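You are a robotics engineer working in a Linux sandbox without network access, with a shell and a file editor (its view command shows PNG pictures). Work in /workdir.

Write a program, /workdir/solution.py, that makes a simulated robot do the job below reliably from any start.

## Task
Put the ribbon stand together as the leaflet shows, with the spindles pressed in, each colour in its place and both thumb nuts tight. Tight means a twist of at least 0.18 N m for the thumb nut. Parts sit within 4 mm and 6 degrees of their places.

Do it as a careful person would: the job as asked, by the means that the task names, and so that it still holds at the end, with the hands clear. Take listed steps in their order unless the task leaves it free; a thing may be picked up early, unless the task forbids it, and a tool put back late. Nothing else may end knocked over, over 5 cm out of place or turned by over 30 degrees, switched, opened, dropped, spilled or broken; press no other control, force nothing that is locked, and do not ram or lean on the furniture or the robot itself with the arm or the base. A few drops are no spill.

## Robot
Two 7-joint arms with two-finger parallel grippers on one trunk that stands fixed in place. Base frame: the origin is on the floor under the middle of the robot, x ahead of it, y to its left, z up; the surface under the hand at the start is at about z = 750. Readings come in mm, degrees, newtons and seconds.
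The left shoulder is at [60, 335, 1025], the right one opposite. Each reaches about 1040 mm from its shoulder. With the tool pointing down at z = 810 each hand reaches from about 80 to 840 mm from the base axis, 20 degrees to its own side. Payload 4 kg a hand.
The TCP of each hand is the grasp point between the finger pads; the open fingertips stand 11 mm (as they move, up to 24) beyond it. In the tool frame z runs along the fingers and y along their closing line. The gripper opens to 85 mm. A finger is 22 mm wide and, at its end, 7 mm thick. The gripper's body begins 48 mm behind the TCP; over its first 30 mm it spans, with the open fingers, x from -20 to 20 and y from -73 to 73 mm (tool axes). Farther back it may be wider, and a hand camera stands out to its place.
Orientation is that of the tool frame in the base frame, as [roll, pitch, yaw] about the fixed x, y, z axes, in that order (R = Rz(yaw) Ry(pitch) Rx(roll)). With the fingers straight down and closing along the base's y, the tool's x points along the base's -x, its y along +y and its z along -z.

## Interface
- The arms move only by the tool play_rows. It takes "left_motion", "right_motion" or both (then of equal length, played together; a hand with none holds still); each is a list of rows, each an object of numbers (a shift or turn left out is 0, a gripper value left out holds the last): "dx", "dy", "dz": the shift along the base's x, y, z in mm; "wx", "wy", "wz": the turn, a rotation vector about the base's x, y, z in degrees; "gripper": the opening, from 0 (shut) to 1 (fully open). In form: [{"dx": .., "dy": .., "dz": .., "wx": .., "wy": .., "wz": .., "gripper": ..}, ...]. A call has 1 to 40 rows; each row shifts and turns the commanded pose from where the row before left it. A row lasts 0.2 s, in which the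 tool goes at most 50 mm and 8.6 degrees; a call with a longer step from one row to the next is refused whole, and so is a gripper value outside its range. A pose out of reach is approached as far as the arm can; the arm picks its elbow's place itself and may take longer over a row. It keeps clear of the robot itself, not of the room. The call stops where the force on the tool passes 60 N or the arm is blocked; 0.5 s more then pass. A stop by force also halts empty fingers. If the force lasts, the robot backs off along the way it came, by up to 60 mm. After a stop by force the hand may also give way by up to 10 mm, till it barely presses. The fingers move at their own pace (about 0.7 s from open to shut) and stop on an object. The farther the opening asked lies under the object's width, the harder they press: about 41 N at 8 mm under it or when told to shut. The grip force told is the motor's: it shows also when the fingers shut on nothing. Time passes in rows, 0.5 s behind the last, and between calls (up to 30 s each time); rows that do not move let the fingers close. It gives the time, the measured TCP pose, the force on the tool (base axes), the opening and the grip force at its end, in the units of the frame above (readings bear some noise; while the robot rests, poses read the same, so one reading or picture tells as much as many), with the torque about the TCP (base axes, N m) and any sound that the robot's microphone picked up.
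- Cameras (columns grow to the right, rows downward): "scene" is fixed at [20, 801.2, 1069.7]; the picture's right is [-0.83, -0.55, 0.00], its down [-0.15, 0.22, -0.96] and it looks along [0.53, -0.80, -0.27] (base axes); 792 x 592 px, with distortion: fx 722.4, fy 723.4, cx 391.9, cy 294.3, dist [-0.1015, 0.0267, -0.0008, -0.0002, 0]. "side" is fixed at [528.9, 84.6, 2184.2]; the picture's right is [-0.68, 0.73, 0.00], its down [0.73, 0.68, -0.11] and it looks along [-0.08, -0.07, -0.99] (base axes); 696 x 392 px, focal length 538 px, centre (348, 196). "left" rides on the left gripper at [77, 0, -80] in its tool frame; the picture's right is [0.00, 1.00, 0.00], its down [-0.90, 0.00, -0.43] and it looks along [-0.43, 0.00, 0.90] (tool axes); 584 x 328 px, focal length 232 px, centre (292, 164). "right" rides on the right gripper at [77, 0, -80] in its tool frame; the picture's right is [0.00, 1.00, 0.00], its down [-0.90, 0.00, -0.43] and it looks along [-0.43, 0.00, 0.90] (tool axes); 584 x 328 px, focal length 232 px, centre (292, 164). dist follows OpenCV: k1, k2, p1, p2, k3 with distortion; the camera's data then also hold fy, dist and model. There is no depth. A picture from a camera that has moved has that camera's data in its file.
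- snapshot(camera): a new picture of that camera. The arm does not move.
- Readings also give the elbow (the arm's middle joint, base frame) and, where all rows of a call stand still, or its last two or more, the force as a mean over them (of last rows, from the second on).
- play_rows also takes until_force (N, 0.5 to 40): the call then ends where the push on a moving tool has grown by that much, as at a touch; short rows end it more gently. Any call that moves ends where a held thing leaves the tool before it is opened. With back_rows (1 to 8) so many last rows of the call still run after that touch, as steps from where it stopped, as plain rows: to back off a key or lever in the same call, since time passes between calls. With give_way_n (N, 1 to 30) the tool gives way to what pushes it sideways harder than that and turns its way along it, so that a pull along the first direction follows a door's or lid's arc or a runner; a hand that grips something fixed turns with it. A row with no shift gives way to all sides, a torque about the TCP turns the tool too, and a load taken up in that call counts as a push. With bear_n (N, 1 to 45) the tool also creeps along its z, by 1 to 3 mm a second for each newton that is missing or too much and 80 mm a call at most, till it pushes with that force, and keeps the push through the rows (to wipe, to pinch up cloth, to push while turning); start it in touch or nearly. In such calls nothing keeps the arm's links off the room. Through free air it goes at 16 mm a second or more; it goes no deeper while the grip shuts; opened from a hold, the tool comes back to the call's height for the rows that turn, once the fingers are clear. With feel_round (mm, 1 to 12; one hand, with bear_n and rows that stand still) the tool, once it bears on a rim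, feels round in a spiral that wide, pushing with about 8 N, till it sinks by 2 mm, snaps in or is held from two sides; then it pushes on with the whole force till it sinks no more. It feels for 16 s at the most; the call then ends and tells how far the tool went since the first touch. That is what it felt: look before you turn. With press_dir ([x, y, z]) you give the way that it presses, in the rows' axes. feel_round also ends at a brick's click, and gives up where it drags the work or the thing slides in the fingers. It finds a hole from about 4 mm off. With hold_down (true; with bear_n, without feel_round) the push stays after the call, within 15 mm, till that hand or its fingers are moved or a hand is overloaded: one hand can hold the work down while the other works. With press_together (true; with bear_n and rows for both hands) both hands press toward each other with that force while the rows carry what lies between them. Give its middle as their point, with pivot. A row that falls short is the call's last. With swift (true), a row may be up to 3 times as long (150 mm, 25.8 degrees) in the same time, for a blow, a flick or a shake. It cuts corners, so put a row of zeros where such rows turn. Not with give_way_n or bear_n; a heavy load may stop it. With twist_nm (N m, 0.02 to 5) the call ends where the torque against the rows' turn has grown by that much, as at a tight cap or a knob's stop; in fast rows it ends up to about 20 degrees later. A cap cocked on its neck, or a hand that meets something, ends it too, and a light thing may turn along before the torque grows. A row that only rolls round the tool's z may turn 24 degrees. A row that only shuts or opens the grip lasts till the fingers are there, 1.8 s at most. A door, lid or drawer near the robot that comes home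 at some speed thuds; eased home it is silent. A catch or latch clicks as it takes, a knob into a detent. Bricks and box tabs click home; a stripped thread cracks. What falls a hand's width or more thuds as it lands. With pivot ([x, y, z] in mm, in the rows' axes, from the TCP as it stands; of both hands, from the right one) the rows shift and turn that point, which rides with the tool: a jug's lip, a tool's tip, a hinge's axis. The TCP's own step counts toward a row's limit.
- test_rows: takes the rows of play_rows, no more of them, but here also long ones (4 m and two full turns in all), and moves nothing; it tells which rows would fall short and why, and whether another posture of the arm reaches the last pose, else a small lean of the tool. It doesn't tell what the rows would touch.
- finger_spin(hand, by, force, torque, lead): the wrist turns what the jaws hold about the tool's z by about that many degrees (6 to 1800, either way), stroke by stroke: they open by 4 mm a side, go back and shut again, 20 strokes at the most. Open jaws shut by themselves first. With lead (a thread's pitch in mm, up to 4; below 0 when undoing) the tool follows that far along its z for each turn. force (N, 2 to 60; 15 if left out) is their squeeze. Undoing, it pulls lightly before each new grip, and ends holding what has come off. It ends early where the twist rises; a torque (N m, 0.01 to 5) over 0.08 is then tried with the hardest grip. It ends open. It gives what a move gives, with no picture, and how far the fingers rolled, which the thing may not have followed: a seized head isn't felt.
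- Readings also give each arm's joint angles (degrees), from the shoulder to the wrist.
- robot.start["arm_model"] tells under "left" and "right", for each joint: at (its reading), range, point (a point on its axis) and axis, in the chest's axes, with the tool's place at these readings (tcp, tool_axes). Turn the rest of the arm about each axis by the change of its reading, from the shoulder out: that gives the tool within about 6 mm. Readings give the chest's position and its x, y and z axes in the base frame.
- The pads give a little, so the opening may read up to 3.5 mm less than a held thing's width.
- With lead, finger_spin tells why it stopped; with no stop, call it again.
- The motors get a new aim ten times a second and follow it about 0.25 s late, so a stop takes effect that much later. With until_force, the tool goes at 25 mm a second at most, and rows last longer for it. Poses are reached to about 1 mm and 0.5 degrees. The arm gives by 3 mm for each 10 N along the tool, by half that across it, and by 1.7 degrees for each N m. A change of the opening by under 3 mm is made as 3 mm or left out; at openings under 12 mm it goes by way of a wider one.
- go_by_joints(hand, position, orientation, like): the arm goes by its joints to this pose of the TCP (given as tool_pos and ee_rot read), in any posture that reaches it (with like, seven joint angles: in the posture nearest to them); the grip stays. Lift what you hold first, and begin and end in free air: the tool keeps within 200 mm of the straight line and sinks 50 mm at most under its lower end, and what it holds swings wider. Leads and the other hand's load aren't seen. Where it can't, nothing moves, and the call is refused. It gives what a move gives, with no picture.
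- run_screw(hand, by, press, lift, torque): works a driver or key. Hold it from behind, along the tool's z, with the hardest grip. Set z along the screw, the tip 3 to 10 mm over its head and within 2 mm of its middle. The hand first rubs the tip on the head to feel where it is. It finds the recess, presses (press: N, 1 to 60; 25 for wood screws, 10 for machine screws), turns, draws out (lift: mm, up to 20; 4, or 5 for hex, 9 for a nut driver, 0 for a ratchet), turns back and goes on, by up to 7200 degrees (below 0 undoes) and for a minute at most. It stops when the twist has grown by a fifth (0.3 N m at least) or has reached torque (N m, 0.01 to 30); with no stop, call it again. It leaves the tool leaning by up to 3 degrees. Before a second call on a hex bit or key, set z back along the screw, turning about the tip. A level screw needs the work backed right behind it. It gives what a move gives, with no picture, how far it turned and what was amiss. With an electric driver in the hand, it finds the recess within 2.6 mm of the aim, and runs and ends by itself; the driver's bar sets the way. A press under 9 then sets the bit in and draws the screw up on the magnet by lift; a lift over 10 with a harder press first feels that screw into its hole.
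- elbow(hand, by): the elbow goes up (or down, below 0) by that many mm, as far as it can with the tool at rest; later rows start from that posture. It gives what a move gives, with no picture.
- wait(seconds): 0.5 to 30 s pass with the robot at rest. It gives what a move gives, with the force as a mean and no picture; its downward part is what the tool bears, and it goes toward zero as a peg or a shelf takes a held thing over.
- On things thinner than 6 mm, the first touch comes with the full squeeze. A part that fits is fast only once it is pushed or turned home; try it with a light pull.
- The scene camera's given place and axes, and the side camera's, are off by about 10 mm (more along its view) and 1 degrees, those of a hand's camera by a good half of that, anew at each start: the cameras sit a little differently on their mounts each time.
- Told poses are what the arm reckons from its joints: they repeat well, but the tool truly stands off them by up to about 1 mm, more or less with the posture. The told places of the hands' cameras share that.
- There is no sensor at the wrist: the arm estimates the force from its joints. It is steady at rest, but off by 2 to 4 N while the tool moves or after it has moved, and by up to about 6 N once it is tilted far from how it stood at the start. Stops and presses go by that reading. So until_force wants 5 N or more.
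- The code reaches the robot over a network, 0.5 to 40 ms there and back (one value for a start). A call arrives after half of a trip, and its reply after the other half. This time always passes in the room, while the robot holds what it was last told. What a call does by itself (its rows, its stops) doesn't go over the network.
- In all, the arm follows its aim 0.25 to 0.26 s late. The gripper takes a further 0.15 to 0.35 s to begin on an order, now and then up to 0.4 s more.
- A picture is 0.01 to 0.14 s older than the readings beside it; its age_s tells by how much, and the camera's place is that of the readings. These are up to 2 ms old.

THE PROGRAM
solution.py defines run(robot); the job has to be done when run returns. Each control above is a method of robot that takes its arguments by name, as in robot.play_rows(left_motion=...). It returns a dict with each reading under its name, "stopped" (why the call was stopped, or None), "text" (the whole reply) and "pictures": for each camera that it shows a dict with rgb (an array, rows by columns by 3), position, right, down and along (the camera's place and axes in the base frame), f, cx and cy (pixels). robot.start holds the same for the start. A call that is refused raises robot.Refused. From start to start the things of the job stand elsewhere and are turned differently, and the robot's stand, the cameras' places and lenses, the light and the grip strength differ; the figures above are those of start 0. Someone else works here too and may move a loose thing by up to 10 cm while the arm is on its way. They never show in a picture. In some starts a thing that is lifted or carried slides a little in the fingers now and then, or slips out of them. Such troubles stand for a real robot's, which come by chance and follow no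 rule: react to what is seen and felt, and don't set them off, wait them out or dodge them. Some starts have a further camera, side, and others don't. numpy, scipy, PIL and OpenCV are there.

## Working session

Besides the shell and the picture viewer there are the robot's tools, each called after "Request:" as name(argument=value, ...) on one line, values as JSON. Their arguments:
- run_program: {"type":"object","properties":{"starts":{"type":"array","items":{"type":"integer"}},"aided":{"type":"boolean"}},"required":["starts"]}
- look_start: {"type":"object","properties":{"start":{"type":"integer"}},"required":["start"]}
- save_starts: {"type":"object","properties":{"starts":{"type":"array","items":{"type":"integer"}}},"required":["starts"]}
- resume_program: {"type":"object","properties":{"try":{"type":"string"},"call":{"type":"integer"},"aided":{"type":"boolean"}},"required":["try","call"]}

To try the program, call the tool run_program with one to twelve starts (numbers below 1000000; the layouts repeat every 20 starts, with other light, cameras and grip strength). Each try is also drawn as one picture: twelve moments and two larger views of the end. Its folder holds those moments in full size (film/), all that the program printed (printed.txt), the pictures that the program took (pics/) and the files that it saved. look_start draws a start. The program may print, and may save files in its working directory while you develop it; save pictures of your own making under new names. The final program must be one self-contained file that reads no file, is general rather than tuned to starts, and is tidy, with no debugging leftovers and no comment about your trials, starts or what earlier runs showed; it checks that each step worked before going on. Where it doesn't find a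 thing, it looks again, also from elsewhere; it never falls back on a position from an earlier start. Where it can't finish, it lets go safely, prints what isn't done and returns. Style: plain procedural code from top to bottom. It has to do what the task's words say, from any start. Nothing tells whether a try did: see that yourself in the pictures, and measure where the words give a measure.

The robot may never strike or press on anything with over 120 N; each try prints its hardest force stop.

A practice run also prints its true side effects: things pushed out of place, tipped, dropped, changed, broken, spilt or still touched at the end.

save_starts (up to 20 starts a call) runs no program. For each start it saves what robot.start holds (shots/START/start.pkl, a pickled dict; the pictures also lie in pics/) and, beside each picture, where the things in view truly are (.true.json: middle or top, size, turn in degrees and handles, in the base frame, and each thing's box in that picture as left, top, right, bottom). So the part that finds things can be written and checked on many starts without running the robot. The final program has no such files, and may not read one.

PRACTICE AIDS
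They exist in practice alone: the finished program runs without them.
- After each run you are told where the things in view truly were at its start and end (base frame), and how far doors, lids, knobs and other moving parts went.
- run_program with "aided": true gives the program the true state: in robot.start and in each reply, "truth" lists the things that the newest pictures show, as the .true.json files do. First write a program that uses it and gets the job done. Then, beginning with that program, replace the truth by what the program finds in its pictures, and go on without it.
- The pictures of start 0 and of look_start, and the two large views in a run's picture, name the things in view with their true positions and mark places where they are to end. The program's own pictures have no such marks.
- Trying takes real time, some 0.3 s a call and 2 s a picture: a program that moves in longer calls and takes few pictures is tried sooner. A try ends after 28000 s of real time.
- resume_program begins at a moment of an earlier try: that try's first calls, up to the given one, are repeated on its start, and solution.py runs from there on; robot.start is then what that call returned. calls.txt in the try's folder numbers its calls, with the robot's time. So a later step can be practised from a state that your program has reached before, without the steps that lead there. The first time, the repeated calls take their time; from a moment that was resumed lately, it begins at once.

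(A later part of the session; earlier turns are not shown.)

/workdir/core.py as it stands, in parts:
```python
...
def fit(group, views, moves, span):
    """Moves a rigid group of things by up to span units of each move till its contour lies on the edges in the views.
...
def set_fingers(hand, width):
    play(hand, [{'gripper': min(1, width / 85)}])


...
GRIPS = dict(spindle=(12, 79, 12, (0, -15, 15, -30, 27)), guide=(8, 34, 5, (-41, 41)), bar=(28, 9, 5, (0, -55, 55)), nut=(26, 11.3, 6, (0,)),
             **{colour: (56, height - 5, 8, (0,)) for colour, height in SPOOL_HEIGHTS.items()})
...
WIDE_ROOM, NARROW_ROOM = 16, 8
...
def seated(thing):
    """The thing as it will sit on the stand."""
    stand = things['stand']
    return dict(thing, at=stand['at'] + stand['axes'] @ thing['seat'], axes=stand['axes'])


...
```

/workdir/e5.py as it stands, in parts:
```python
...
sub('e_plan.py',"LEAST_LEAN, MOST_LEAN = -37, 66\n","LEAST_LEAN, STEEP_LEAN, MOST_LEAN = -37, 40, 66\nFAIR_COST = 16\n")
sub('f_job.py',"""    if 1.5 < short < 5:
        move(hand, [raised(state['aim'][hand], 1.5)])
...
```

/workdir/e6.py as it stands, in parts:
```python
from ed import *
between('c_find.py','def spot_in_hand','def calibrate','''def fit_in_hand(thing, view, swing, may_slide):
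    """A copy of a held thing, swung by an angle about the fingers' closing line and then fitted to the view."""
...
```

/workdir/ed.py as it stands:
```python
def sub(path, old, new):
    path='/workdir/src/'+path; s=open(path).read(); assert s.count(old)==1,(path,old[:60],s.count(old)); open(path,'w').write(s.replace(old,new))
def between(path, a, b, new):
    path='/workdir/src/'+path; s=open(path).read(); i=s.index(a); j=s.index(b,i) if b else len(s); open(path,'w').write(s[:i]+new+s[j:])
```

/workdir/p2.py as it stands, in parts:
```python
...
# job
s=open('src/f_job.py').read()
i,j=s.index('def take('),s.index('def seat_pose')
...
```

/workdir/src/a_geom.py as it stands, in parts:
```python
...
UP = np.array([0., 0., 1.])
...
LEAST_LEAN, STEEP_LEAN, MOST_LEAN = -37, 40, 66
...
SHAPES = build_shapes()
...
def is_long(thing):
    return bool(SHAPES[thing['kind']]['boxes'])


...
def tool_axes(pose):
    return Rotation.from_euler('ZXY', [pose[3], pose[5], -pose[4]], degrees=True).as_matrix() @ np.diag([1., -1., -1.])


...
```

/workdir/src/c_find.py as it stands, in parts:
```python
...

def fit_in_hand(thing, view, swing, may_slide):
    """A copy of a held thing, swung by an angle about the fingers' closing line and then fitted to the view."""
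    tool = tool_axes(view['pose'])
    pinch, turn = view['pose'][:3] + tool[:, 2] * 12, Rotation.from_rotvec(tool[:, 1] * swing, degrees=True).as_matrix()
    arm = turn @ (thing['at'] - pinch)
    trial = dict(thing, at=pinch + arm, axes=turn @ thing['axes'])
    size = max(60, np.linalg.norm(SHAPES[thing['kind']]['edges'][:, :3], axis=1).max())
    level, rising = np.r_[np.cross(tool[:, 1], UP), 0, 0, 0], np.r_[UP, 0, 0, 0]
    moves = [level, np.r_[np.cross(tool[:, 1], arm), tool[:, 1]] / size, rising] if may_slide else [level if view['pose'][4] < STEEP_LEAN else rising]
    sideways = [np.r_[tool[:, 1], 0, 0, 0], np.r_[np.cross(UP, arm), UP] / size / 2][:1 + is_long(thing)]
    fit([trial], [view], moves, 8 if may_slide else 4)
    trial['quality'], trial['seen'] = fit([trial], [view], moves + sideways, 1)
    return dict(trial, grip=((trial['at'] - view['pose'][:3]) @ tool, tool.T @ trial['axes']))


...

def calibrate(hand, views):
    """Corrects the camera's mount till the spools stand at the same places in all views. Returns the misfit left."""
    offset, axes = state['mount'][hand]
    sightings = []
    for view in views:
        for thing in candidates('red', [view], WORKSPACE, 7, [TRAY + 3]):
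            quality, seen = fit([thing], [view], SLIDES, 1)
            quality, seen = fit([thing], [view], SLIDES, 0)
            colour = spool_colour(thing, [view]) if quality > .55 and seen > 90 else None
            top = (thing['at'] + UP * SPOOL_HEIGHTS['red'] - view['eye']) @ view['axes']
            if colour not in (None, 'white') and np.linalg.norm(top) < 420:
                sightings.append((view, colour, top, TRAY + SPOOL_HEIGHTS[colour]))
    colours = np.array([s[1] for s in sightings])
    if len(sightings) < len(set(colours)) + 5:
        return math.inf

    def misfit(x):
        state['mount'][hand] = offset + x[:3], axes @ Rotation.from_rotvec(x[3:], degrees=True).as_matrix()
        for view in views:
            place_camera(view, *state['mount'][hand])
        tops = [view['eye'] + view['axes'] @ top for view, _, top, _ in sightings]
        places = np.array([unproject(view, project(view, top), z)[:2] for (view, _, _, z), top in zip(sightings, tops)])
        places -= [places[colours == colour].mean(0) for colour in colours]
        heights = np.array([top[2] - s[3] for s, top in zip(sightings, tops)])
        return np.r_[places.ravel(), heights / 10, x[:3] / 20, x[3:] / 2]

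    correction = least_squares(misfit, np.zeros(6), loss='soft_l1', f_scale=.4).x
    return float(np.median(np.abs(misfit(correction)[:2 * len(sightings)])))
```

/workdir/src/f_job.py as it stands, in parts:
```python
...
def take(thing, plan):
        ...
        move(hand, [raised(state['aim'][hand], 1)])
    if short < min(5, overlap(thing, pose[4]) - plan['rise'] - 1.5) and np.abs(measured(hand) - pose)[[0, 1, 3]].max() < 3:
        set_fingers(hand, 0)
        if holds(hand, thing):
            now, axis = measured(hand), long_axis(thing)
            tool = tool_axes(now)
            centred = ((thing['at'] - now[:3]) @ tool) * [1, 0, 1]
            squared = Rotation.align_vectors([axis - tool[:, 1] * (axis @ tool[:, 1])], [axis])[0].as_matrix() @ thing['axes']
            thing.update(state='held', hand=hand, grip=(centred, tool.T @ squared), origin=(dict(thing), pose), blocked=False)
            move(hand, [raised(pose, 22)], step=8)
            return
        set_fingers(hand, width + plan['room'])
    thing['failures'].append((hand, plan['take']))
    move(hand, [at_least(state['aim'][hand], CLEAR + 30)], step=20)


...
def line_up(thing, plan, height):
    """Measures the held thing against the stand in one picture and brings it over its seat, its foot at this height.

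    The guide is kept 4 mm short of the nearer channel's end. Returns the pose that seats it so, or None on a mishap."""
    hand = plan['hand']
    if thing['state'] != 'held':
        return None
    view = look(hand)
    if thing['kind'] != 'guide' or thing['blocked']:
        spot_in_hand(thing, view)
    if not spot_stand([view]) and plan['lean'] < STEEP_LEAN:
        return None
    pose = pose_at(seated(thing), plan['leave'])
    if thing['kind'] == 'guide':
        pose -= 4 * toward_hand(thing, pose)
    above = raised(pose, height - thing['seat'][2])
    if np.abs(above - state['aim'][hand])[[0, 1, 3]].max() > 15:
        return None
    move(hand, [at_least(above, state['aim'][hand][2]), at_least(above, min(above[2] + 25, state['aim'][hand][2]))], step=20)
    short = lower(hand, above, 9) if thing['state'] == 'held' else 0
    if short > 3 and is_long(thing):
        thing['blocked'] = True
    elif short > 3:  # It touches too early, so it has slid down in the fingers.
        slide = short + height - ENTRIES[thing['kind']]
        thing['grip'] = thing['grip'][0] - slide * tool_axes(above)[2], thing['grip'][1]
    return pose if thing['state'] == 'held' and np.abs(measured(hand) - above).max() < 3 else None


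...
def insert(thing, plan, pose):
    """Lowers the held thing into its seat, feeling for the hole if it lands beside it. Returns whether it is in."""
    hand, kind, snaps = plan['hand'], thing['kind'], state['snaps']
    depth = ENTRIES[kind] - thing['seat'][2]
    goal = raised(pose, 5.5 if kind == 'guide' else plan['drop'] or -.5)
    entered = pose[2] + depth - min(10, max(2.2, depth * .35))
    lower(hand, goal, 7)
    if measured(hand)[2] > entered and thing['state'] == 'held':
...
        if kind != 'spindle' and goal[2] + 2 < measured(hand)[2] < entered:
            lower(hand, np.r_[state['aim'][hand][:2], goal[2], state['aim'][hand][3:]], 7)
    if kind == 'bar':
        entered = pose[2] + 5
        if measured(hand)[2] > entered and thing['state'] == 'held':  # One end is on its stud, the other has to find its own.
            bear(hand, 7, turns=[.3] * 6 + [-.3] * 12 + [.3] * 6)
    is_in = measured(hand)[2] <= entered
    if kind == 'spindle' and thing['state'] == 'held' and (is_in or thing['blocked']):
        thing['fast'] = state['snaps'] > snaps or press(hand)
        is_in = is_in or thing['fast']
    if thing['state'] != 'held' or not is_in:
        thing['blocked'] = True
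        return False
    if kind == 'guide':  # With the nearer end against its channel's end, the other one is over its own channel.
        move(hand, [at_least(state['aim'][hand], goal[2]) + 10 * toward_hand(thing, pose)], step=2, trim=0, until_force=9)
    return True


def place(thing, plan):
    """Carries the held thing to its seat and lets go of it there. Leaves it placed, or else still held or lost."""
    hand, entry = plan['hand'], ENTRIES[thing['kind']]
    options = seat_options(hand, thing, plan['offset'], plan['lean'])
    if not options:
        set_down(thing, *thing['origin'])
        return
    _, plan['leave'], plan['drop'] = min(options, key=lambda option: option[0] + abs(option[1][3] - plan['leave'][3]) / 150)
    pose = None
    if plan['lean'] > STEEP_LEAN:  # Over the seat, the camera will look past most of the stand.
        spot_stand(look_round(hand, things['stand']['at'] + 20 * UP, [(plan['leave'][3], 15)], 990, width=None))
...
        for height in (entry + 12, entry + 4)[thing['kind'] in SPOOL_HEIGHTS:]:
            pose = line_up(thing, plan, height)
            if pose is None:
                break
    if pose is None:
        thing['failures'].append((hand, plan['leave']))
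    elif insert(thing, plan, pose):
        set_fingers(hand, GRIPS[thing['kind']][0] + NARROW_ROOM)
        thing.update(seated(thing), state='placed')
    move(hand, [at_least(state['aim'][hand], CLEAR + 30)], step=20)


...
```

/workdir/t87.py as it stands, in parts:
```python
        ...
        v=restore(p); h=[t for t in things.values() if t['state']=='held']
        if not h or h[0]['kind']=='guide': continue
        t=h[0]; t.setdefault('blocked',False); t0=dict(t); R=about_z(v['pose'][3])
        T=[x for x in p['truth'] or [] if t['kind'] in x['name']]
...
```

```bash
cd /workdir && cat > e7.py <<'E'
from ed import *
between('c_find.py','def fit_in_hand','def calibrate','''def fit_in_hand(thing, view, slide=None, swing=0):
    """A copy of a held thing, fitted to the view. Given a slide and a swing in the fingers to begin with, it may go on in both."""
    tool = tool_axes(view['pose'])
    pinch, turn = view['pose'][:3] + tool[:, 2] * 12, Rotation.from_rotvec(tool[:, 1] * swing, degrees=True).as_matrix()
    arm = turn @ (thing['at'] - pinch) - (slide or 0) * UP
    trial = dict(thing, at=pinch + arm, axes=turn @ thing['axes'])
    size = max(60, np.linalg.norm(SHAPES[thing['kind']]['edges'][:, :3], axis=1).max())
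    moves = [np.r_[np.cross(tool[:, 1], UP), 0, 0, 0], np.r_[np.cross(tool[:, 1], arm), tool[:, 1]] / size, np.r_[UP, 0, 0, 0]]
    if slide is None:
        moves = moves[:1] if view['pose'][4] < STEEP_LEAN else moves[2:]
    sideways = [np.r_[tool[:, 1], 0, 0, 0], np.r_[np.cross(UP, arm), UP] / size / 2][:1 + is_long(thing)]
    fit([trial], [view], moves, 4 if slide is None else 8)
    trial['quality'], trial['seen'] = fit([trial], [view], moves + sideways, 1)
    return dict(trial, grip=((trial['at'] - view['pose'][:3]) @ tool, tool.T @ trial['axes']))


def spot_in_hand(thing, view):
    """Measures how a held thing sits between the fingers. It is only taken to have slid or swung if that fits clearly better."""
    thing['state'] = 'lost'
    best = kept = fit_in_hand(thing, view)
    starts = [(0, 0), (GRIPS[thing['kind']][2], 0)]
    starts += [(0, swing) for swing in (-21, -14, -7, 7, 14, 21) if kept['quality'] < .35 or thing['shifted']]
    slid = max((fit_in_hand(thing, view, *start) for start in starts), key=lambda trial: trial['quality'] * trial['seen'])
    change = max(abs(slid['at'][2] - kept['at'][2]), math.degrees(Rotation.from_matrix(slid['axes'].T @ kept['axes']).magnitude()))
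    gain = (slid['quality'] * slid['seen'] - kept['quality'] * kept['seen']) / max(1, slid['seen'], kept['seen'])
    if change > 2.5 and gain > .05 if thing['shifted'] else change > 4 and gain > .15:
        best = dict(slid, shifted=True)
    thing.update(best if best['quality'] > .35 else {}, state='held')
    return best['quality'] > .35


''')
import re
s=open('src/f_job.py').read().replace("'blocked'","'shifted'").replace("blocked=False","shifted=False"); open('src/f_job.py','w').write(s)
sub('f_job.py',"        is_in = is_in or thing['fast']\n","        is_in = thing['fast'] or not thing['shifted']\n")
E
python e7.py && ./build.sh && sed -i "s/t.setdefault('blocked',False);/t.setdefault('blocked',False); t['shifted']=t['blocked'];/; s/h\[0\]\['kind'\]=='guide': continue/h[0]['kind']=='guide' or (h[0]['kind']=='bar' and h[0].get('blocked')): continue/" t87.py && (python t87.py 'runs/01[56]_*' > /tmp/a.txt 2>&1 & python t87.py 'runs/01[789]_*' > /tmp/b.txt 2>&1; wait); cat /tmp/a.txt /tmp/b.txt
```

```text
t64#10 spindle 1 l0 b0 old 1 [-0.1 -0.1  0. ] t0 new 1 [-5.3 -0.1 -6.3] t3 q0.59 n73 [0.21 0.28 0.  ]
t67#20 spindle 3 l15 b0 old 1 [0.7 0.3 0. ] t0 new 1 [-0.4  0.2  0. ] t0 q0.55 n43 [ 0.85 -0.61 -0.2 ]
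spindle 68 mean [ 0.07 -0.12  0.1   0.02 -0.13  0.  ] sd [0.7  0.69 0.33 0.75 0.69 0.85] max [1.6  1.44 0.71 1.92 1.44 6.4 ]
spool 104 mean [ 0.55 -0.03 -0.02  0.55 -0.03 -0.02] sd [1.03 0.58 0.48 1.03 0.58 0.48] max [4.03 1.31 3.5  4.03 1.31 3.5 ]
bar 66 mean [0.52 0.05 0.15 0.52 0.05 0.15] sd [0.98 0.51 0.6  0.98 0.51 0.6 ] max [3.81 1.35 3.2  3.81 1.35 3.2 ]
111#20 spindle 3 l0 b0 old 1 [ 0.6  0.5 -0. ] t0 new 1 [-0.9  0.6 -0. ] t0 q0.49 n74 
113#15 spindle 2 l8 b0 old 1 [ 0.6  0.  -0. ] t0 new 1 [-2.4  0.1 -7.2] t2 q0.75 n63 
113#20 spindle 3 l-0 b0 old 1 [0.7 0.3 0. ] t0 new 1 [ -4.5   0.3 -11.5] t2 q0.68 n72 
113#21 spindle 3 l-0 b0 old 1 [1.1 0.2 0. ] t0 new 1 [ -4.5   0.1 -11.9] t2 q0.67 n72 
113#22 spindle 3 l0 b1 old 1 [-2.5 -0.2  0. ] t1 new 1 [-7.  -0.2 -5. ] t4 q0.70 n69 
113#23 spindle 3 l-0 b1 old 1 [-0.7  0.4  0. ] t0 new 1 [-2.9  0.1 -4.8] t0 q0.60 n74 
113#80 nut 1 l34 b0 old 1 [0.5 0.3 0. ] t0 new 1 [-1.5  0.3 -6.8] t4 q0.78 n31 
113#81 nut 1 l34 b0 old 1 [-0.  0.  0.] t0 new 1 [-2.   0.  -6.7] t4 q0.74 n31 
114#10 spindle 1 l-0 b0 old 1 [ 3.5 -0.5  0. ] t0 new 1 [ -2.1  -0.2 -15.5] t1 q0.61 n77 
114#11 spindle 1 l-0 b0 old 0 [0. 0. 0.] t0 new 1 [ -5.7   0.2 -14.4] t2 q0.58 n72 
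114#12 spindle 1 l0 b0 old 0 [0. 0. 0.] t0 new 1 [ -8.9   0.2 -17.1] t2 q0.68 n75 
114#13 spindle 1 l0 b0 old 1 [1.7 0.  0. ] t0 new 1 [ -4.3   0.1 -13.1] t1 q0.71 n71 
114#14 spindle 1 l0 b0 old 1 [ 0.2 -0.3  0. ] t0 new 1 [ -5.7   0.  -13.5] t1 q0.75 n74 
114#15 spindle 1 l0 b0 old 1 [ 0.1 -0.3  0. ] t0 new 1 [ -5.7   0.2 -12.1] t2 q0.75 n74 
114#16 spindle 1 l0 b0 old 1 [-0.7  0.  -0. ] t0 new 1 [ -7.    0.6 -12.8] t2 q0.75 n74 
114#17 spindle 1 l0 b0 old 1 [-0.1  0.1  0. ] t0 new 1 [ -5.6   0.6 -11. ] t2 q0.81 n73 
114#18 spindle 1 l0 b0 old 0 [0. 0. 0.] t0 new 1 [ -4.9   0.4 -12. ] t2 q0.76 n76 
114#19 spindle 1 l0 b0 old 1 [-2.5  0.2 -5.3] t1 new 1 [ -5.9   0.4 -13.2] t2 q0.78 n75 
114#20 spindle 1 l-0 b0 old 1 [ 0.4  0.  -0. ] t0 new 1 [ -4.3   0.3 -12.4] t2 q0.74 n74 
114#21 spindle 1 l0 b0 old 1 [ 0.7 -0.2  0. ] t0 new 1 [ -5.7   0.3 -13.7] t2 q0.79 n71 
114#22 spindle 1 l0 b0 old 1 [-2.4  0.2 -5.4] t0 new 1 [ -6.3   0.5 -13.3] t2 q0.73 n75 
114#23 spindle 1 l0 b0 old 1 [ 1.2  0.  -0. ] t0 new 1 [ -5.2   0.2 -13.7] t2 q0.79 n69 
114#24 spindle 1 l0 b0 old 1 [ 0.6 -0.4 -0. ] t0 new 1 [ -6.7   0.  -14.3] t1 q0.72 n74 
114#25 spindle 1 l0 b0 old 1 [-4.   0.4 -6. ] t2 new 1 [ -6.6   0.6 -12.1] t2 q0.80 n74 
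114#26 spindle 1 l-0 b0 old 1 [-1.4  0.  -0. ] t0 new 1 [ -6.6   0.3 -12.3] t2 q0.63 n74 
114#27 spindle 1 l0 b0 old 1 [-3.   0.1 -6.2] t0 new 1 [ -6.1   0.3 -12.6] t2 q0.73 n74 
114#28 spindle 1 l-2 b0 old 1 [-0.1  0.2  0. ] t0 new 1 [-4.6  0.2 -9.3] t2 q0.70 n74 
114#29 spindle 1 l-2 b0 old 1 [-0.2  0.1  0. ] t0 new 1 [-2.7  0.2 -4.6] t1 q0.69 n76 
117#11 spindle 1 l-0 b0 old 1 [ 0. -0.  0.] t0 new 1 [-1.3 -0.1  0. ] t0 q0.59 n74 
119#11 spindle 1 l0 b0 old 1 [-0.1 -0.1 -0. ] t0 new 1 [-0.9 -0.1 -0. ] t0 q0.66 n75 
t80#24 spindle 2 l-0 b0 old 1 [2.3 0.1 0. ] t0 new 1 [ -2.6   0.3 -12.6] t0 q0.78 n76 [ -0.95   0.14 -10.8 ]
t80#25 spindle 2 l-0 b0 old 1 [ 0.8  0.  -0. ] t0 new 1 [-2.   0.1 -7.8] t1 q0.66 n75 [ -2.99   0.19 -10.8 ]
t80#78 spindle 3 l59 b0 old 1 [-1.8  0.8  0. ] t0 new 1 [ 0.   0.6 -2.7] t0 q0.52 n43 [ 0.67  0.29 -3.63]
t85#16 spindle 1 l0 b0 old 0 [0. 0. 0.] t0 new 1 [-14.4  -0.2  -4.6] t6 q0.48 n65 [ -7.45   0.56 -16.53]
t85#17 spindle 1 l-0 b0 old 0 [0. 0. 0.] t0 new 1 [-23.9  -0.8  -0.8] t13 q0.75 n66 [-8.57  0.42  0.4 ]
t85#18 spindle 1 l-0 b0 old 0 [0. 0. 0.] t0 new 1 [-24.5  -0.8  -1.5] t13 q0.78 n66 [-9.21  0.78  0.3 ]
t87#16 spindle 1 l0 b0 old 0 [0. 0. 0.] t0 new 0 [0. 0. 0.] t0 q0.56 nNone [-11.76  -0.43 -30.29]
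t87#17 spindle 1 l0 b0 old 0 [0. 0. 0.] t0 new 1 [-31.2  -0.    0.1] t16 q0.73 n71 [-13.9   0.5  -0.3]
t87#18 spindle 1 l0 b0 old 0 [0. 0. 0.] t0 new 1 [-29.7   0.1   3.8] t17 q0.78 n66 [-13.55  -0.04  -0.6 ]
t87#30 spindle 1 l59 b0 old 1 [-4.1  0.2  0. ] t0 new 1 [-0.  -0.2 -6.1] t0 q0.40 n41 [ 2.27  0.47 -5.17]
t87#32 spindle 1 l58 b1 old 0 [0. 0. 0.] t0 new 1 [-14.2   0.1  -4.1] t17 q0.43 n56 [ 5.22 -0.16 -3.22]
t87#33 spindle 1 l58 b1 old 0 [0. 0. 0.] t0 new 1 [ 1.9  0.2 -2.6] t4 q0.62 n49 [ 5.36  0.13 -2.72]
t87#51 spindle 2 l59 b0 old 1 [-2.2  0.4 -0. ] t0 new 1 [-0.   0.2 -3.2] t0 q0.61 n43 [ 0.08 -0.29 -3.63]
t87#63 spindle 3 l55 b0 old 1 [ 0.   0.1 -0. ] t0 new 1 [-2.2 -0.1 -5.6] t2 q0.71 n38 [-2.07  0.81  1.53]
t87#64 spindle 3 l55 b1 old 1 [-3.6 -0.1  1. ] t3 new 1 [-9.8  0.1  1.3] t6 q0.76 n41 [-4.84  0.06  2.93]
t87#65 spindle 3 l58 b1 old 1 [-6.7  0.2  0.5] t3 new 1 [ 0. -0.  0.] t0 q0.65 n41 [-4.62  0.24  1.38]
t88#32 spindle 1 l60 b0 old 1 [-4.1 -0.7 -0. ] t0 new 1 [-3.3 -0.3 -5.4] t1 q0.78 n47 [-2.58  0.77 -7.54]
t88#35 spindle 1 l59 b0 old 1 [0.1 0.1 0. ] t1 new 1 [ 0.  -0.1  1. ] t1 q0.61 n45 [ 1.13  0.33 -8.08]
t88#36 spindle 1 l60 b0 old 1 [-0.3  0.2 -0. ] t0 new 1 [ 0.3  0.2 -7.5] t2 q0.76 n47 [ 0.96  0.6  -7.74]
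t88#37 spindle 1 l60 b0 old 1 [-0.1 -0.  -0. ] t0 new 1 [ 0.5  0.1 -8. ] t2 q0.77 n48 [ 1.55  0.18 -6.98]
t88#39 spindle 1 l60 b0 old 1 [ 0.1 -0.  -0. ] t0 new 1 [-0.  -0.4  1.2] t0 q0.63 n45 [ 1.84 -0.21 -7.54]
t93#16 spindle 1 l24 b0 old 1 [ 1.4  0.1 -0. ] t0 new 1 [ 0.3  0.1 -8.8] t1 q0.80 n27 [  1.06   0.97 -14.44]
t93#17 spindle 1 l24 b0 old 1 [ 0.3 -0.1  0. ] t0 new 1 [ -1.1   0.  -13.6] t0 q0.85 n30 [ -0.15   0.79 -14.55]
t93#18 spindle 1 l24 b1 old 1 [ 0.7 -0.1  0. ] t0 new 1 [ -0.5   0.1 -13.6] t0 q0.76 n33 [  0.07   1.41 -13.81]
t93#19 spindle 1 l24 b1 old 1 [ 0.2 -0.1  0. ] t0 new 1 [ -0.9   0.2 -12.6] t0 q0.82 n32 [ -1.07   0.76 -14.02]
t93#29 spindle 2 l58 b0 old 1 [0.8 0.1 0. ] t0 new 1 [-0.   0.1  1.2] t0 q0.71 n39 [ 0.45  0.13 -0.63]
t99#27 spindle 2 l0 b0 old 1 [ 3.1 -0.   0. ] t0 new 1 [ 0.  -0.2 -7.6] t0 q0.76 n72 [ 0.94  0.44 -7.61]
t99#28 spindle 2 l0 b0 old 1 [-1.7  0.1 -0. ] t0 new 1 [-4.  -0.1 -7.8] t1 q0.78 n73 [-1.92 -0.29 -7.61]
spindle 52 mean [ 0.71 -0.21  4.36 -0.29 -0.24  1.64] sd [4.27 0.51 6.15 2.27 0.53 5.31] max [13.9   1.51 30.29 11.76  1.63 30.29]
spool 3 mean [-0.27 -0.46  0.1  -0.27 -0.46  0.1 ] sd [0.19 0.73 0.21 0.19 0.73 0.21] max [0.52 1.42 0.29 0.52 1.42 0.29]
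```

```bash
cd /workdir && cat > e8.py <<'E'
from ed import *
between('c_find.py','def fit_in_hand','def calibrate','''def fit_in_hand(thing, view, freedoms, span, slide=0, swing=0):
    """A copy of a held thing, slid down and swung in the fingers as given, then fitted to the view with these freedoms."""
    tool = tool_axes(view['pose'])
    pinch, turn = view['pose'][:3] + tool[:, 2] * 12, Rotation.from_rotvec(tool[:, 1] * swing, degrees=True).as_matrix()
    arm = turn @ (thing['at'] - pinch) - slide * UP
    trial = dict(thing, at=pinch + arm, axes=turn @ thing['axes'])
    size = max(60, np.linalg.norm(SHAPES[thing['kind']]['edges'][:, :3], axis=1).max())
    ways = dict(level=np.r_[np.cross(tool[:, 1], UP), 0, 0, 0], slide=np.r_[UP, 0, 0, 0],
                swing=np.r_[np.cross(tool[:, 1], arm), tool[:, 1]] / size)
    moves = [ways[freedom] for freedom in freedoms]
    sideways = [np.r_[tool[:, 1], 0, 0, 0], np.r_[np.cross(UP, arm), UP] / size / 2][:1 + is_long(thing)]
    fit([trial], [view], moves, span)
    trial['quality'], trial['seen'] = fit([trial], [view], moves + sideways, 1)
    return dict(trial, grip=((trial['at'] - view['pose'][:3]) @ tool, tool.T @ trial['axes']))


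def spot_in_hand(thing, view):
    """Measures how a held thing sits between the fingers. It is only taken to have slid or swung if that fits clearly better."""
    thing['state'], most_slide = 'lost', 28 if thing['kind'] == 'spindle' else GRIPS[thing['kind']][2] - 1
    best = fit_in_hand(thing, view, ['level' if view['pose'][4] < STEEP_LEAN else 'slide'], 4)
    slid = [fit_in_hand(thing, view, ['slide'], 3, slide) for slide in range(3, most_slide, 6)]
    swings = range(-21, 22, 7) if best['quality'] < .35 or thing['shifted'] else [0]
    for trials in slid, [fit_in_hand(thing, view, ['level', 'slide', 'swing'], 8, 0, swing) for swing in swings]:
        trial = max(trials, key=lambda trial: trial['quality'] * trial['seen'])
        change = max(abs(trial['at'][2] - best['at'][2]), math.degrees(Rotation.from_matrix(trial['axes'].T @ best['axes']).magnitude()))
        gain = (trial['quality'] * trial['seen'] - best['quality'] * best['seen']) / max(1, trial['seen'], best['seen'])
        clear = change > 2.5 and gain > .08 if thing['shifted'] else change > 4 and gain > .15
        if clear and thing['at'][2] - trial['at'][2] < most_slide:
            best = dict(trial, shifted=True)
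    thing.update(best if best['quality'] > .35 else {}, state='held')
    return best['quality'] > .35


''')
E
python e8.py && ./build.sh && (python t87.py 'runs/01[56]_*' > /tmp/a.txt 2>&1 & python t87.py 'runs/01[789]_*' > /tmp/b.txt 2>&1; wait); cat /tmp/a.txt /tmp/b.txt | cut -c1-150
```

```text
t64#10 spindle 1 l0 b0 old 1 [-0.1 -0.1  0. ] t0 new 1 [-5.3 -0.1 -6.3] t3 q0.59 n73 [0.21 0.28 0.  ]
t67#20 spindle 3 l15 b0 old 1 [0.7 0.3 0. ] t0 new 1 [-0.4  0.2  0. ] t0 q0.55 n43 [ 0.85 -0.61 -0.2 ]
spindle 68 mean [ 0.07 -0.12  0.1   0.02 -0.13  0.  ] sd [0.7  0.69 0.33 0.75 0.69 0.85] max [1.6  1.44 0.71 1.92 1.44 6.4 ]
spool 104 mean [ 0.55 -0.03 -0.02  0.55 -0.03 -0.02] sd [1.03 0.58 0.48 1.03 0.58 0.48] max [4.03 1.31 3.5  4.03 1.31 3.5 ]
bar 66 mean [0.52 0.05 0.15 0.52 0.05 0.15] sd [0.98 0.51 0.6  0.98 0.51 0.6 ] max [3.81 1.35 3.2  3.81 1.35 3.2 ]
111#20 spindle 3 l0 b0 old 1 [ 0.6  0.5 -0. ] t0 new 1 [-0.9  0.6 -0. ] t0 q0.49 n74 
113#15 spindle 2 l8 b0 old 1 [ 0.6  0.  -0. ] t0 new 1 [-1.7  0.1 -4.8] t1 q0.73 n64 
113#20 spindle 3 l-0 b0 old 1 [0.7 0.3 0. ] t0 new 1 [ 0.   0.3 -6.3] t0 q0.61 n73 
113#22 spindle 3 l0 b1 old 1 [-2.5 -0.2  0. ] t1 new 1 [-7.  -0.2 -5. ] t4 q0.70 n69 
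113#23 spindle 3 l-0 b1 old 1 [-0.7  0.4  0. ] t0 new 1 [-2.9  0.1 -4.8] t0 q0.60 n74 
114#10 spindle 1 l-0 b0 old 1 [ 3.5 -0.5  0. ] t0 new 1 [  0.   -0.5 -11.8] t0 q0.66 n76 
114#11 spindle 1 l-0 b0 old 0 [0. 0. 0.] t0 new 1 [-1.3  0.2 -6. ] t1 q0.50 n76 
114#12 spindle 1 l0 b0 old 0 [0. 0. 0.] t0 new 1 [-1.4 -0.1 -0. ] t0 q0.41 n77 
114#13 spindle 1 l0 b0 old 1 [1.7 0.  0. ] t0 new 1 [ -0.   -0.2 -11. ] t0 q0.55 n76 
114#15 spindle 1 l0 b0 old 1 [ 0.1 -0.3  0. ] t0 new 1 [-2.9  0.2 -7.1] t1 q0.61 n74 
114#17 spindle 1 l0 b0 old 1 [-0.1  0.1  0. ] t0 new 1 [-3.5  0.6 -6.8] t1 q0.66 n72 
114#18 spindle 1 l0 b0 old 0 [0. 0. 0.] t0 new 1 [-2.9  0.4 -8.2] t1 q0.56 n73 
114#19 spindle 1 l0 b0 old 1 [-2.5  0.2 -5.3] t1 new 1 [-4.   0.5 -9.4] t2 q0.60 n74 
114#20 spindle 1 l-0 b0 old 1 [ 0.4  0.  -0. ] t0 new 1 [-2.5  0.5 -8.7] t1 q0.69 n74 
114#21 spindle 1 l0 b0 old 1 [ 0.7 -0.2  0. ] t0 new 1 [-3.3  0.3 -8.8] t1 q0.68 n73 
114#22 spindle 1 l0 b0 old 1 [-2.4  0.2 -5.4] t0 new 1 [-0.4  0.2  0. ] t0 q0.45 n76 
114#23 spindle 1 l0 b0 old 1 [ 1.2  0.  -0. ] t0 new 1 [-2.   0.2 -8.1] t1 q0.61 n72 
114#25 spindle 1 l0 b0 old 1 [-4.   0.4 -6. ] t2 new 1 [-0.9  0.6  0. ] t0 q0.46 n77 
114#27 spindle 1 l0 b0 old 1 [-3.   0.1 -6.2] t0 new 1 [-0.5  0.4 -0. ] t0 q0.41 n76 
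114#29 spindle 1 l-2 b0 old 1 [-0.2  0.1  0. ] t0 new 1 [-2.7  0.2 -4.6] t1 q0.69 n76 
117#11 spindle 1 l-0 b0 old 1 [ 0. -0.  0.] t0 new 1 [-1.3 -0.1  0. ] t0 q0.59 n74 
119#11 spindle 1 l0 b0 old 1 [-0.1 -0.1 -0. ] t0 new 1 [-0.9 -0.1 -0. ] t0 q0.66 n75 
t80#24 spindle 2 l-0 b0 old 1 [2.3 0.1 0. ] t0 new 1 [  0.    0.3 -10.9] t0 q0.77 n76 [ -0.95   0.14 -10.8 ]
t80#25 spindle 2 l-0 b0 old 1 [ 0.8  0.  -0. ] t0 new 1 [-2.   0.1 -7.8] t1 q0.66 n75 [ -2.99   0.19 -10.8 ]
t80#78 spindle 3 l59 b0 old 1 [-1.8  0.8  0. ] t0 new 1 [ 0.   0.6 -2.7] t0 q0.52 n43 [ 0.67  0.29 -3.63]
t85#16 spindle 1 l0 b0 old 0 [0. 0. 0.] t0 new 1 [-14.4  -0.2  -4.6] t6 q0.48 n65 [ -7.45   0.56 -16.53]
t85#17 spindle 1 l-0 b0 old 0 [0. 0. 0.] t0 new 1 [-23.9  -0.8  -0.8] t13 q0.75 n66 [-8.57  0.42  0.4 ]
t85#18 spindle 1 l-0 b0 old 0 [0. 0. 0.] t0 new 1 [-24.5  -0.8  -1.5] t13 q0.78 n66 [-9.21  0.78  0.3 ]
t87#16 spindle 1 l0 b0 old 0 [0. 0. 0.] t0 new 0 [0. 0. 0.] t0 q0.56 nNone [-11.76  -0.43 -30.29]
t87#17 spindle 1 l0 b0 old 0 [0. 0. 0.] t0 new 1 [-31.2  -0.    0.1] t16 q0.73 n71 [-13.9   0.5  -0.3]
t87#18 spindle 1 l0 b0 old 0 [0. 0. 0.] t0 new 1 [-29.7   0.1   3.8] t17 q0.78 n66 [-13.55  -0.04  -0.6 ]
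t87#30 spindle 1 l59 b0 old 1 [-4.1  0.2  0. ] t0 new 1 [-0.  -0.2 -6.1] t0 q0.40 n41 [ 2.27  0.47 -5.17]
t87#32 spindle 1 l58 b1 old 0 [0. 0. 0.] t0 new 1 [-14.2   0.1  -4.1] t17 q0.43 n56 [ 5.22 -0.16 -3.22]
t87#33 spindle 1 l58 b1 old 0 [0. 0. 0.] t0 new 1 [ 1.9  0.2 -2.6] t4 q0.62 n49 [ 5.36  0.13 -2.72]
t87#51 spindle 2 l59 b0 old 1 [-2.2  0.4 -0. ] t0 new 1 [-0.   0.2 -3.2] t0 q0.61 n43 [ 0.08 -0.29 -3.63]
t87#64 spindle 3 l55 b1 old 1 [-3.6 -0.1  1. ] t3 new 1 [-9.8  0.1  1.3] t6 q0.76 n41 [-4.84  0.06  2.93]
t87#65 spindle 3 l58 b1 old 1 [-6.7  0.2  0.5] t3 new 1 [ 0. -0.  0.] t0 q0.65 n41 [-4.62  0.24  1.38]
t88#32 spindle 1 l60 b0 old 1 [-4.1 -0.7 -0. ] t0 new 1 [-0.  -0.1 -6.8] t0 q0.55 n46 [-2.58  0.77 -7.54]
t88#35 spindle 1 l59 b0 old 1 [0.1 0.1 0. ] t1 new 1 [ 0.  -0.1  1. ] t1 q0.61 n45 [ 1.13  0.33 -8.08]
t88#36 spindle 1 l60 b0 old 1 [-0.3  0.2 -0. ] t0 new 1 [ 0.1  0.1 -6.5] t2 q0.75 n47 [ 0.96  0.6  -7.74]
t88#39 spindle 1 l60 b0 old 1 [ 0.1 -0.  -0. ] t0 new 1 [-0.  -0.4  1.2] t0 q0.63 n45 [ 1.84 -0.21 -7.54]
t93#16 spindle 1 l24 b0 old 1 [ 1.4  0.1 -0. ] t0 new 1 [ -0.    0.2 -15.6] t0 q0.80 n33 [  1.06   0.97 -14.44]
t93#18 spindle 1 l24 b1 old 1 [ 0.7 -0.1  0. ] t0 new 1 [ 0.   0.1 -7.9] t0 q0.73 n30 [  0.07   1.41 -13.81]
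t93#19 spindle 1 l24 b1 old 1 [ 0.2 -0.1  0. ] t0 new 1 [ 0.   0.3 -6. ] t0 q0.67 n29 [ -1.07   0.76 -14.02]
t93#29 spindle 2 l58 b0 old 1 [0.8 0.1 0. ] t0 new 1 [-0.   0.1  1.2] t0 q0.71 n39 [ 0.45  0.13 -0.63]
t99#27 spindle 2 l0 b0 old 1 [ 3.1 -0.   0. ] t0 new 1 [-0.  -0.2 -8. ] t0 q0.76 n72 [ 0.94  0.44 -7.61]
t99#28 spindle 2 l0 b0 old 1 [-1.7  0.1 -0. ] t0 new 1 [-4.  -0.1 -7.8] t1 q0.78 n73 [-1.92 -0.29 -7.61]
spindle 52 mean [ 0.71 -0.21  4.36 -0.23 -0.24  2.3 ] sd [4.27 0.51 6.15 2.3  0.53 5.55] max [13.9   1.51 30.29 11.76  1.63 30.29]
spool 3 mean [-0.27 -0.46  0.1  -0.27 -0.46  0.1 ] sd [0.19 0.73 0.21 0.19 0.73 0.21] max [0.52 1.42 0.29 0.52 1.42 0.29]
```

```bash
cd /workdir && cat > e9.py <<'E'
from ed import *
sub('c_find.py',"""thing['shifted'] else [0]
    for trials in slid, [fit_in_hand(thing, view, ['level', 'slide', 'swing'], 8, 0, swing) for swing in swings]:
        trial = max(trials, key=lambda trial: trial['quality'] * trial['seen'])
""","""thing['shifted'] else [0] * is_long(thing)
    for trials in slid, [fit_in_hand(thing, view, ['level', 'slide', 'swing'], 8, 0, swing) for swing in swings]:
        trial = max(trials, key=lambda trial: trial['quality'] * trial['seen'], default=best)
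""")
sub('f_job.py',"""    if pose is None:
        thing['failures'].append((hand, plan['leave']))
    elif insert(thing, plan, pose):
        set_fingers(hand, GRIPS[thing['kind']][0] + NARROW_ROOM)
        thing.update(seated(thing), state='placed')
""","""    if pose is not None and insert(thing, plan, pose):
        set_fingers(hand, GRIPS[thing['kind']][0] + NARROW_ROOM)
        thing.update(seated(thing), state='placed')
    else:
        thing['failures'].append((hand, plan['leave']))
""")
sub('f_job.py',"""        thing['grip'] = thing['grip'][0] - slide * tool_axes(above)[2], thing['grip'][1]
""","""        thing.update(grip=(thing['grip'][0] - slide * tool_axes(above)[2], thing['grip'][1]), shifted=True)
""")
E
python e9.py && ./build.sh dev && sed -n '/^def line_up/,/^def fit_near_seat/p' src/f_job.py
```

```text
def line_up(thing, plan, height):
    """Measures the held thing against the stand in one picture and brings it over its seat, its foot at this height.

    The guide is kept 4 mm short of the nearer channel's end. Returns the pose that seats it so, or None on a mishap."""
    hand = plan['hand']
    if thing['state'] != 'held':
        return None
    view = look(hand)
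    if thing['kind'] != 'guide' or thing['shifted']:
        spot_in_hand(thing, view)
    if not spot_stand([view]) and plan['lean'] < STEEP_LEAN:
        return None
    pose = pose_at(seated(thing), plan['leave'])
    if thing['kind'] == 'guide':
        pose -= 4 * toward_hand(thing, pose)
    above = raised(pose, height - thing['seat'][2])
    if np.abs(above - state['aim'][hand])[[0, 1, 3]].max() > 15:
        return None
    move(hand, [at_least(above, state['aim'][hand][2]), at_least(above, min(above[2] + 25, state['aim'][hand][2]))], step=20)
    short = lower(hand, above, 9) if thing['state'] == 'held' else 0
    if short > 3 and is_long(thing):
        thing['shifted'] = True
    elif short > 3:  # It touches too early, so it has slid down in the fingers.
        slide = short + height - ENTRIES[thing['kind']]
        thing.update(grip=(thing['grip'][0] - slide * tool_axes(above)[2], thing['grip'][1]), shifted=True)
    return pose if thing['state'] == 'held' and np.abs(measured(hand) - above).max() < 3 else None


def lower(hand, pose, force):
    """Goes down to a pose, or till something stays in the way. Returns how far above the pose the hand ends."""
    for _ in range(3):
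        before = measured(hand)[2]
        if move(hand, [pose], step=5, until_force=force) or abs(measured(hand)[2] - before) < 1.5 or measured(hand)[2] - pose[2] < 2:
            break
        stopped_at = measured(hand)[2]
        move(hand, [raised(state['aim'][hand], 3)])
        move(hand, [at_least(pose, stopped_at - 4)], step=2, until_force=force)
        if measured(hand)[2] > stopped_at - 1.5:
            break
    return measured(hand)[2] - pose[2]


def press(hand):
    """Presses down ever harder till something snaps home. Returns whether it did."""
    snaps, height = state['snaps'], measured(hand)[2]
    for force in (26, 32, 38, 44):
        if state['snaps'] == snaps and measured(hand)[2] > height - 12:
            bear(hand, force)
    return state['snaps'] > snaps


def insert(thing, plan, pose):
    """Lowers the held thing into its seat, feeling for the hole if it lands beside it. Returns whether it is in."""
    hand, kind, snaps = plan['hand'], thing['kind'], state['snaps']
    depth = ENTRIES[kind] - thing['seat'][2]
    goal = raised(pose, 5.5 if kind == 'guide' else plan['drop'] or -.5)
    entered = pose[2] + depth - min(10, max(2.2, depth * .35))
    lower(hand, goal, 7)
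    if measured(hand)[2] > entered and thing['state'] == 'held':
        bear(hand, 20 if kind == 'spindle' else 9, feel_round=3 + (kind == 'spindle') + 3 * (plan['lean'] > STEEP_LEAN))
        if kind != 'spindle' and goal[2] + 2 < measured(hand)[2] < entered:
            lower(hand, np.r_[state['aim'][hand][:2], goal[2], state['aim'][hand][3:]], 7)
    if kind == 'bar':
        entered = pose[2] + 5
        if measured(hand)[2] > entered and thing['state'] == 'held':  # One end is on its stud, the other has to find its own.
            bear(hand, 7, turns=[.3] * 6 + [-.3] * 12 + [.3] * 6)
    is_in = measured(hand)[2] <= entered
    if kind == 'spindle' and thing['state'] == 'held' and (is_in or thing['shifted']):
        thing['fast'] = state['snaps'] > snaps or press(hand)
        is_in = thing['fast'] or not thing['shifted']
    if thing['state'] != 'held' or not is_in:
        thing['shifted'] = True
        return False
    if kind == 'guide':  # With the nearer end against its channel's end, the other one is over its own channel.
        move(hand, [at_least(state['aim'][hand], goal[2]) + 10 * toward_hand(thing, pose)], step=2, trim=0, until_force=9)
    return True


def place(thing, plan):
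    """Carries the held thing to its seat and lets go of it there. Leaves it placed, or else still held or lost."""
    hand, entry = plan['hand'], ENTRIES[thing['kind']]
    options = seat_options(hand, thing, plan['offset'], plan['lean'])
    if not options:
        set_down(thing, *thing['origin'])
        return
    _, plan['leave'], plan['drop'] = min(options, key=lambda option: option[0] + abs(option[1][3] - plan['leave'][3]) / 150)
    pose = None
    if plan['lean'] > STEEP_LEAN:  # Over the seat, the camera will look past most of the stand.
        spot_stand(look_round(hand, things['stand']['at'] + 20 * UP, [(plan['leave'][3], 15)], 990, width=None))
    if thing['state'] == 'held' and travel(hand, raised(pose_at(seated(thing), plan['leave']), CLEAR - TABLE - thing['seat'][2])):
        for height in (entry + 12, entry + 4)[thing['kind'] in SPOOL_HEIGHTS:]:
            pose = line_up(thing, plan, height)
            if pose is None:
                break
    if pose is not None and insert(thing, plan, pose):
        set_fingers(hand, GRIPS[thing['kind']][0] + NARROW_ROOM)
        thing.update(seated(thing), state='placed')
    else:
        thing['failures'].append((hand, plan['leave']))
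    move(hand, [at_least(state['aim'][hand], CLEAR + 30)], step=20)


def fit_near_seat(thing, views):
```

```bash
cd /workdir && cp -r src src_020 && python -m pyflakes core.py 2>/dev/null; python -c "import solution"
```

```text
(no output)
```

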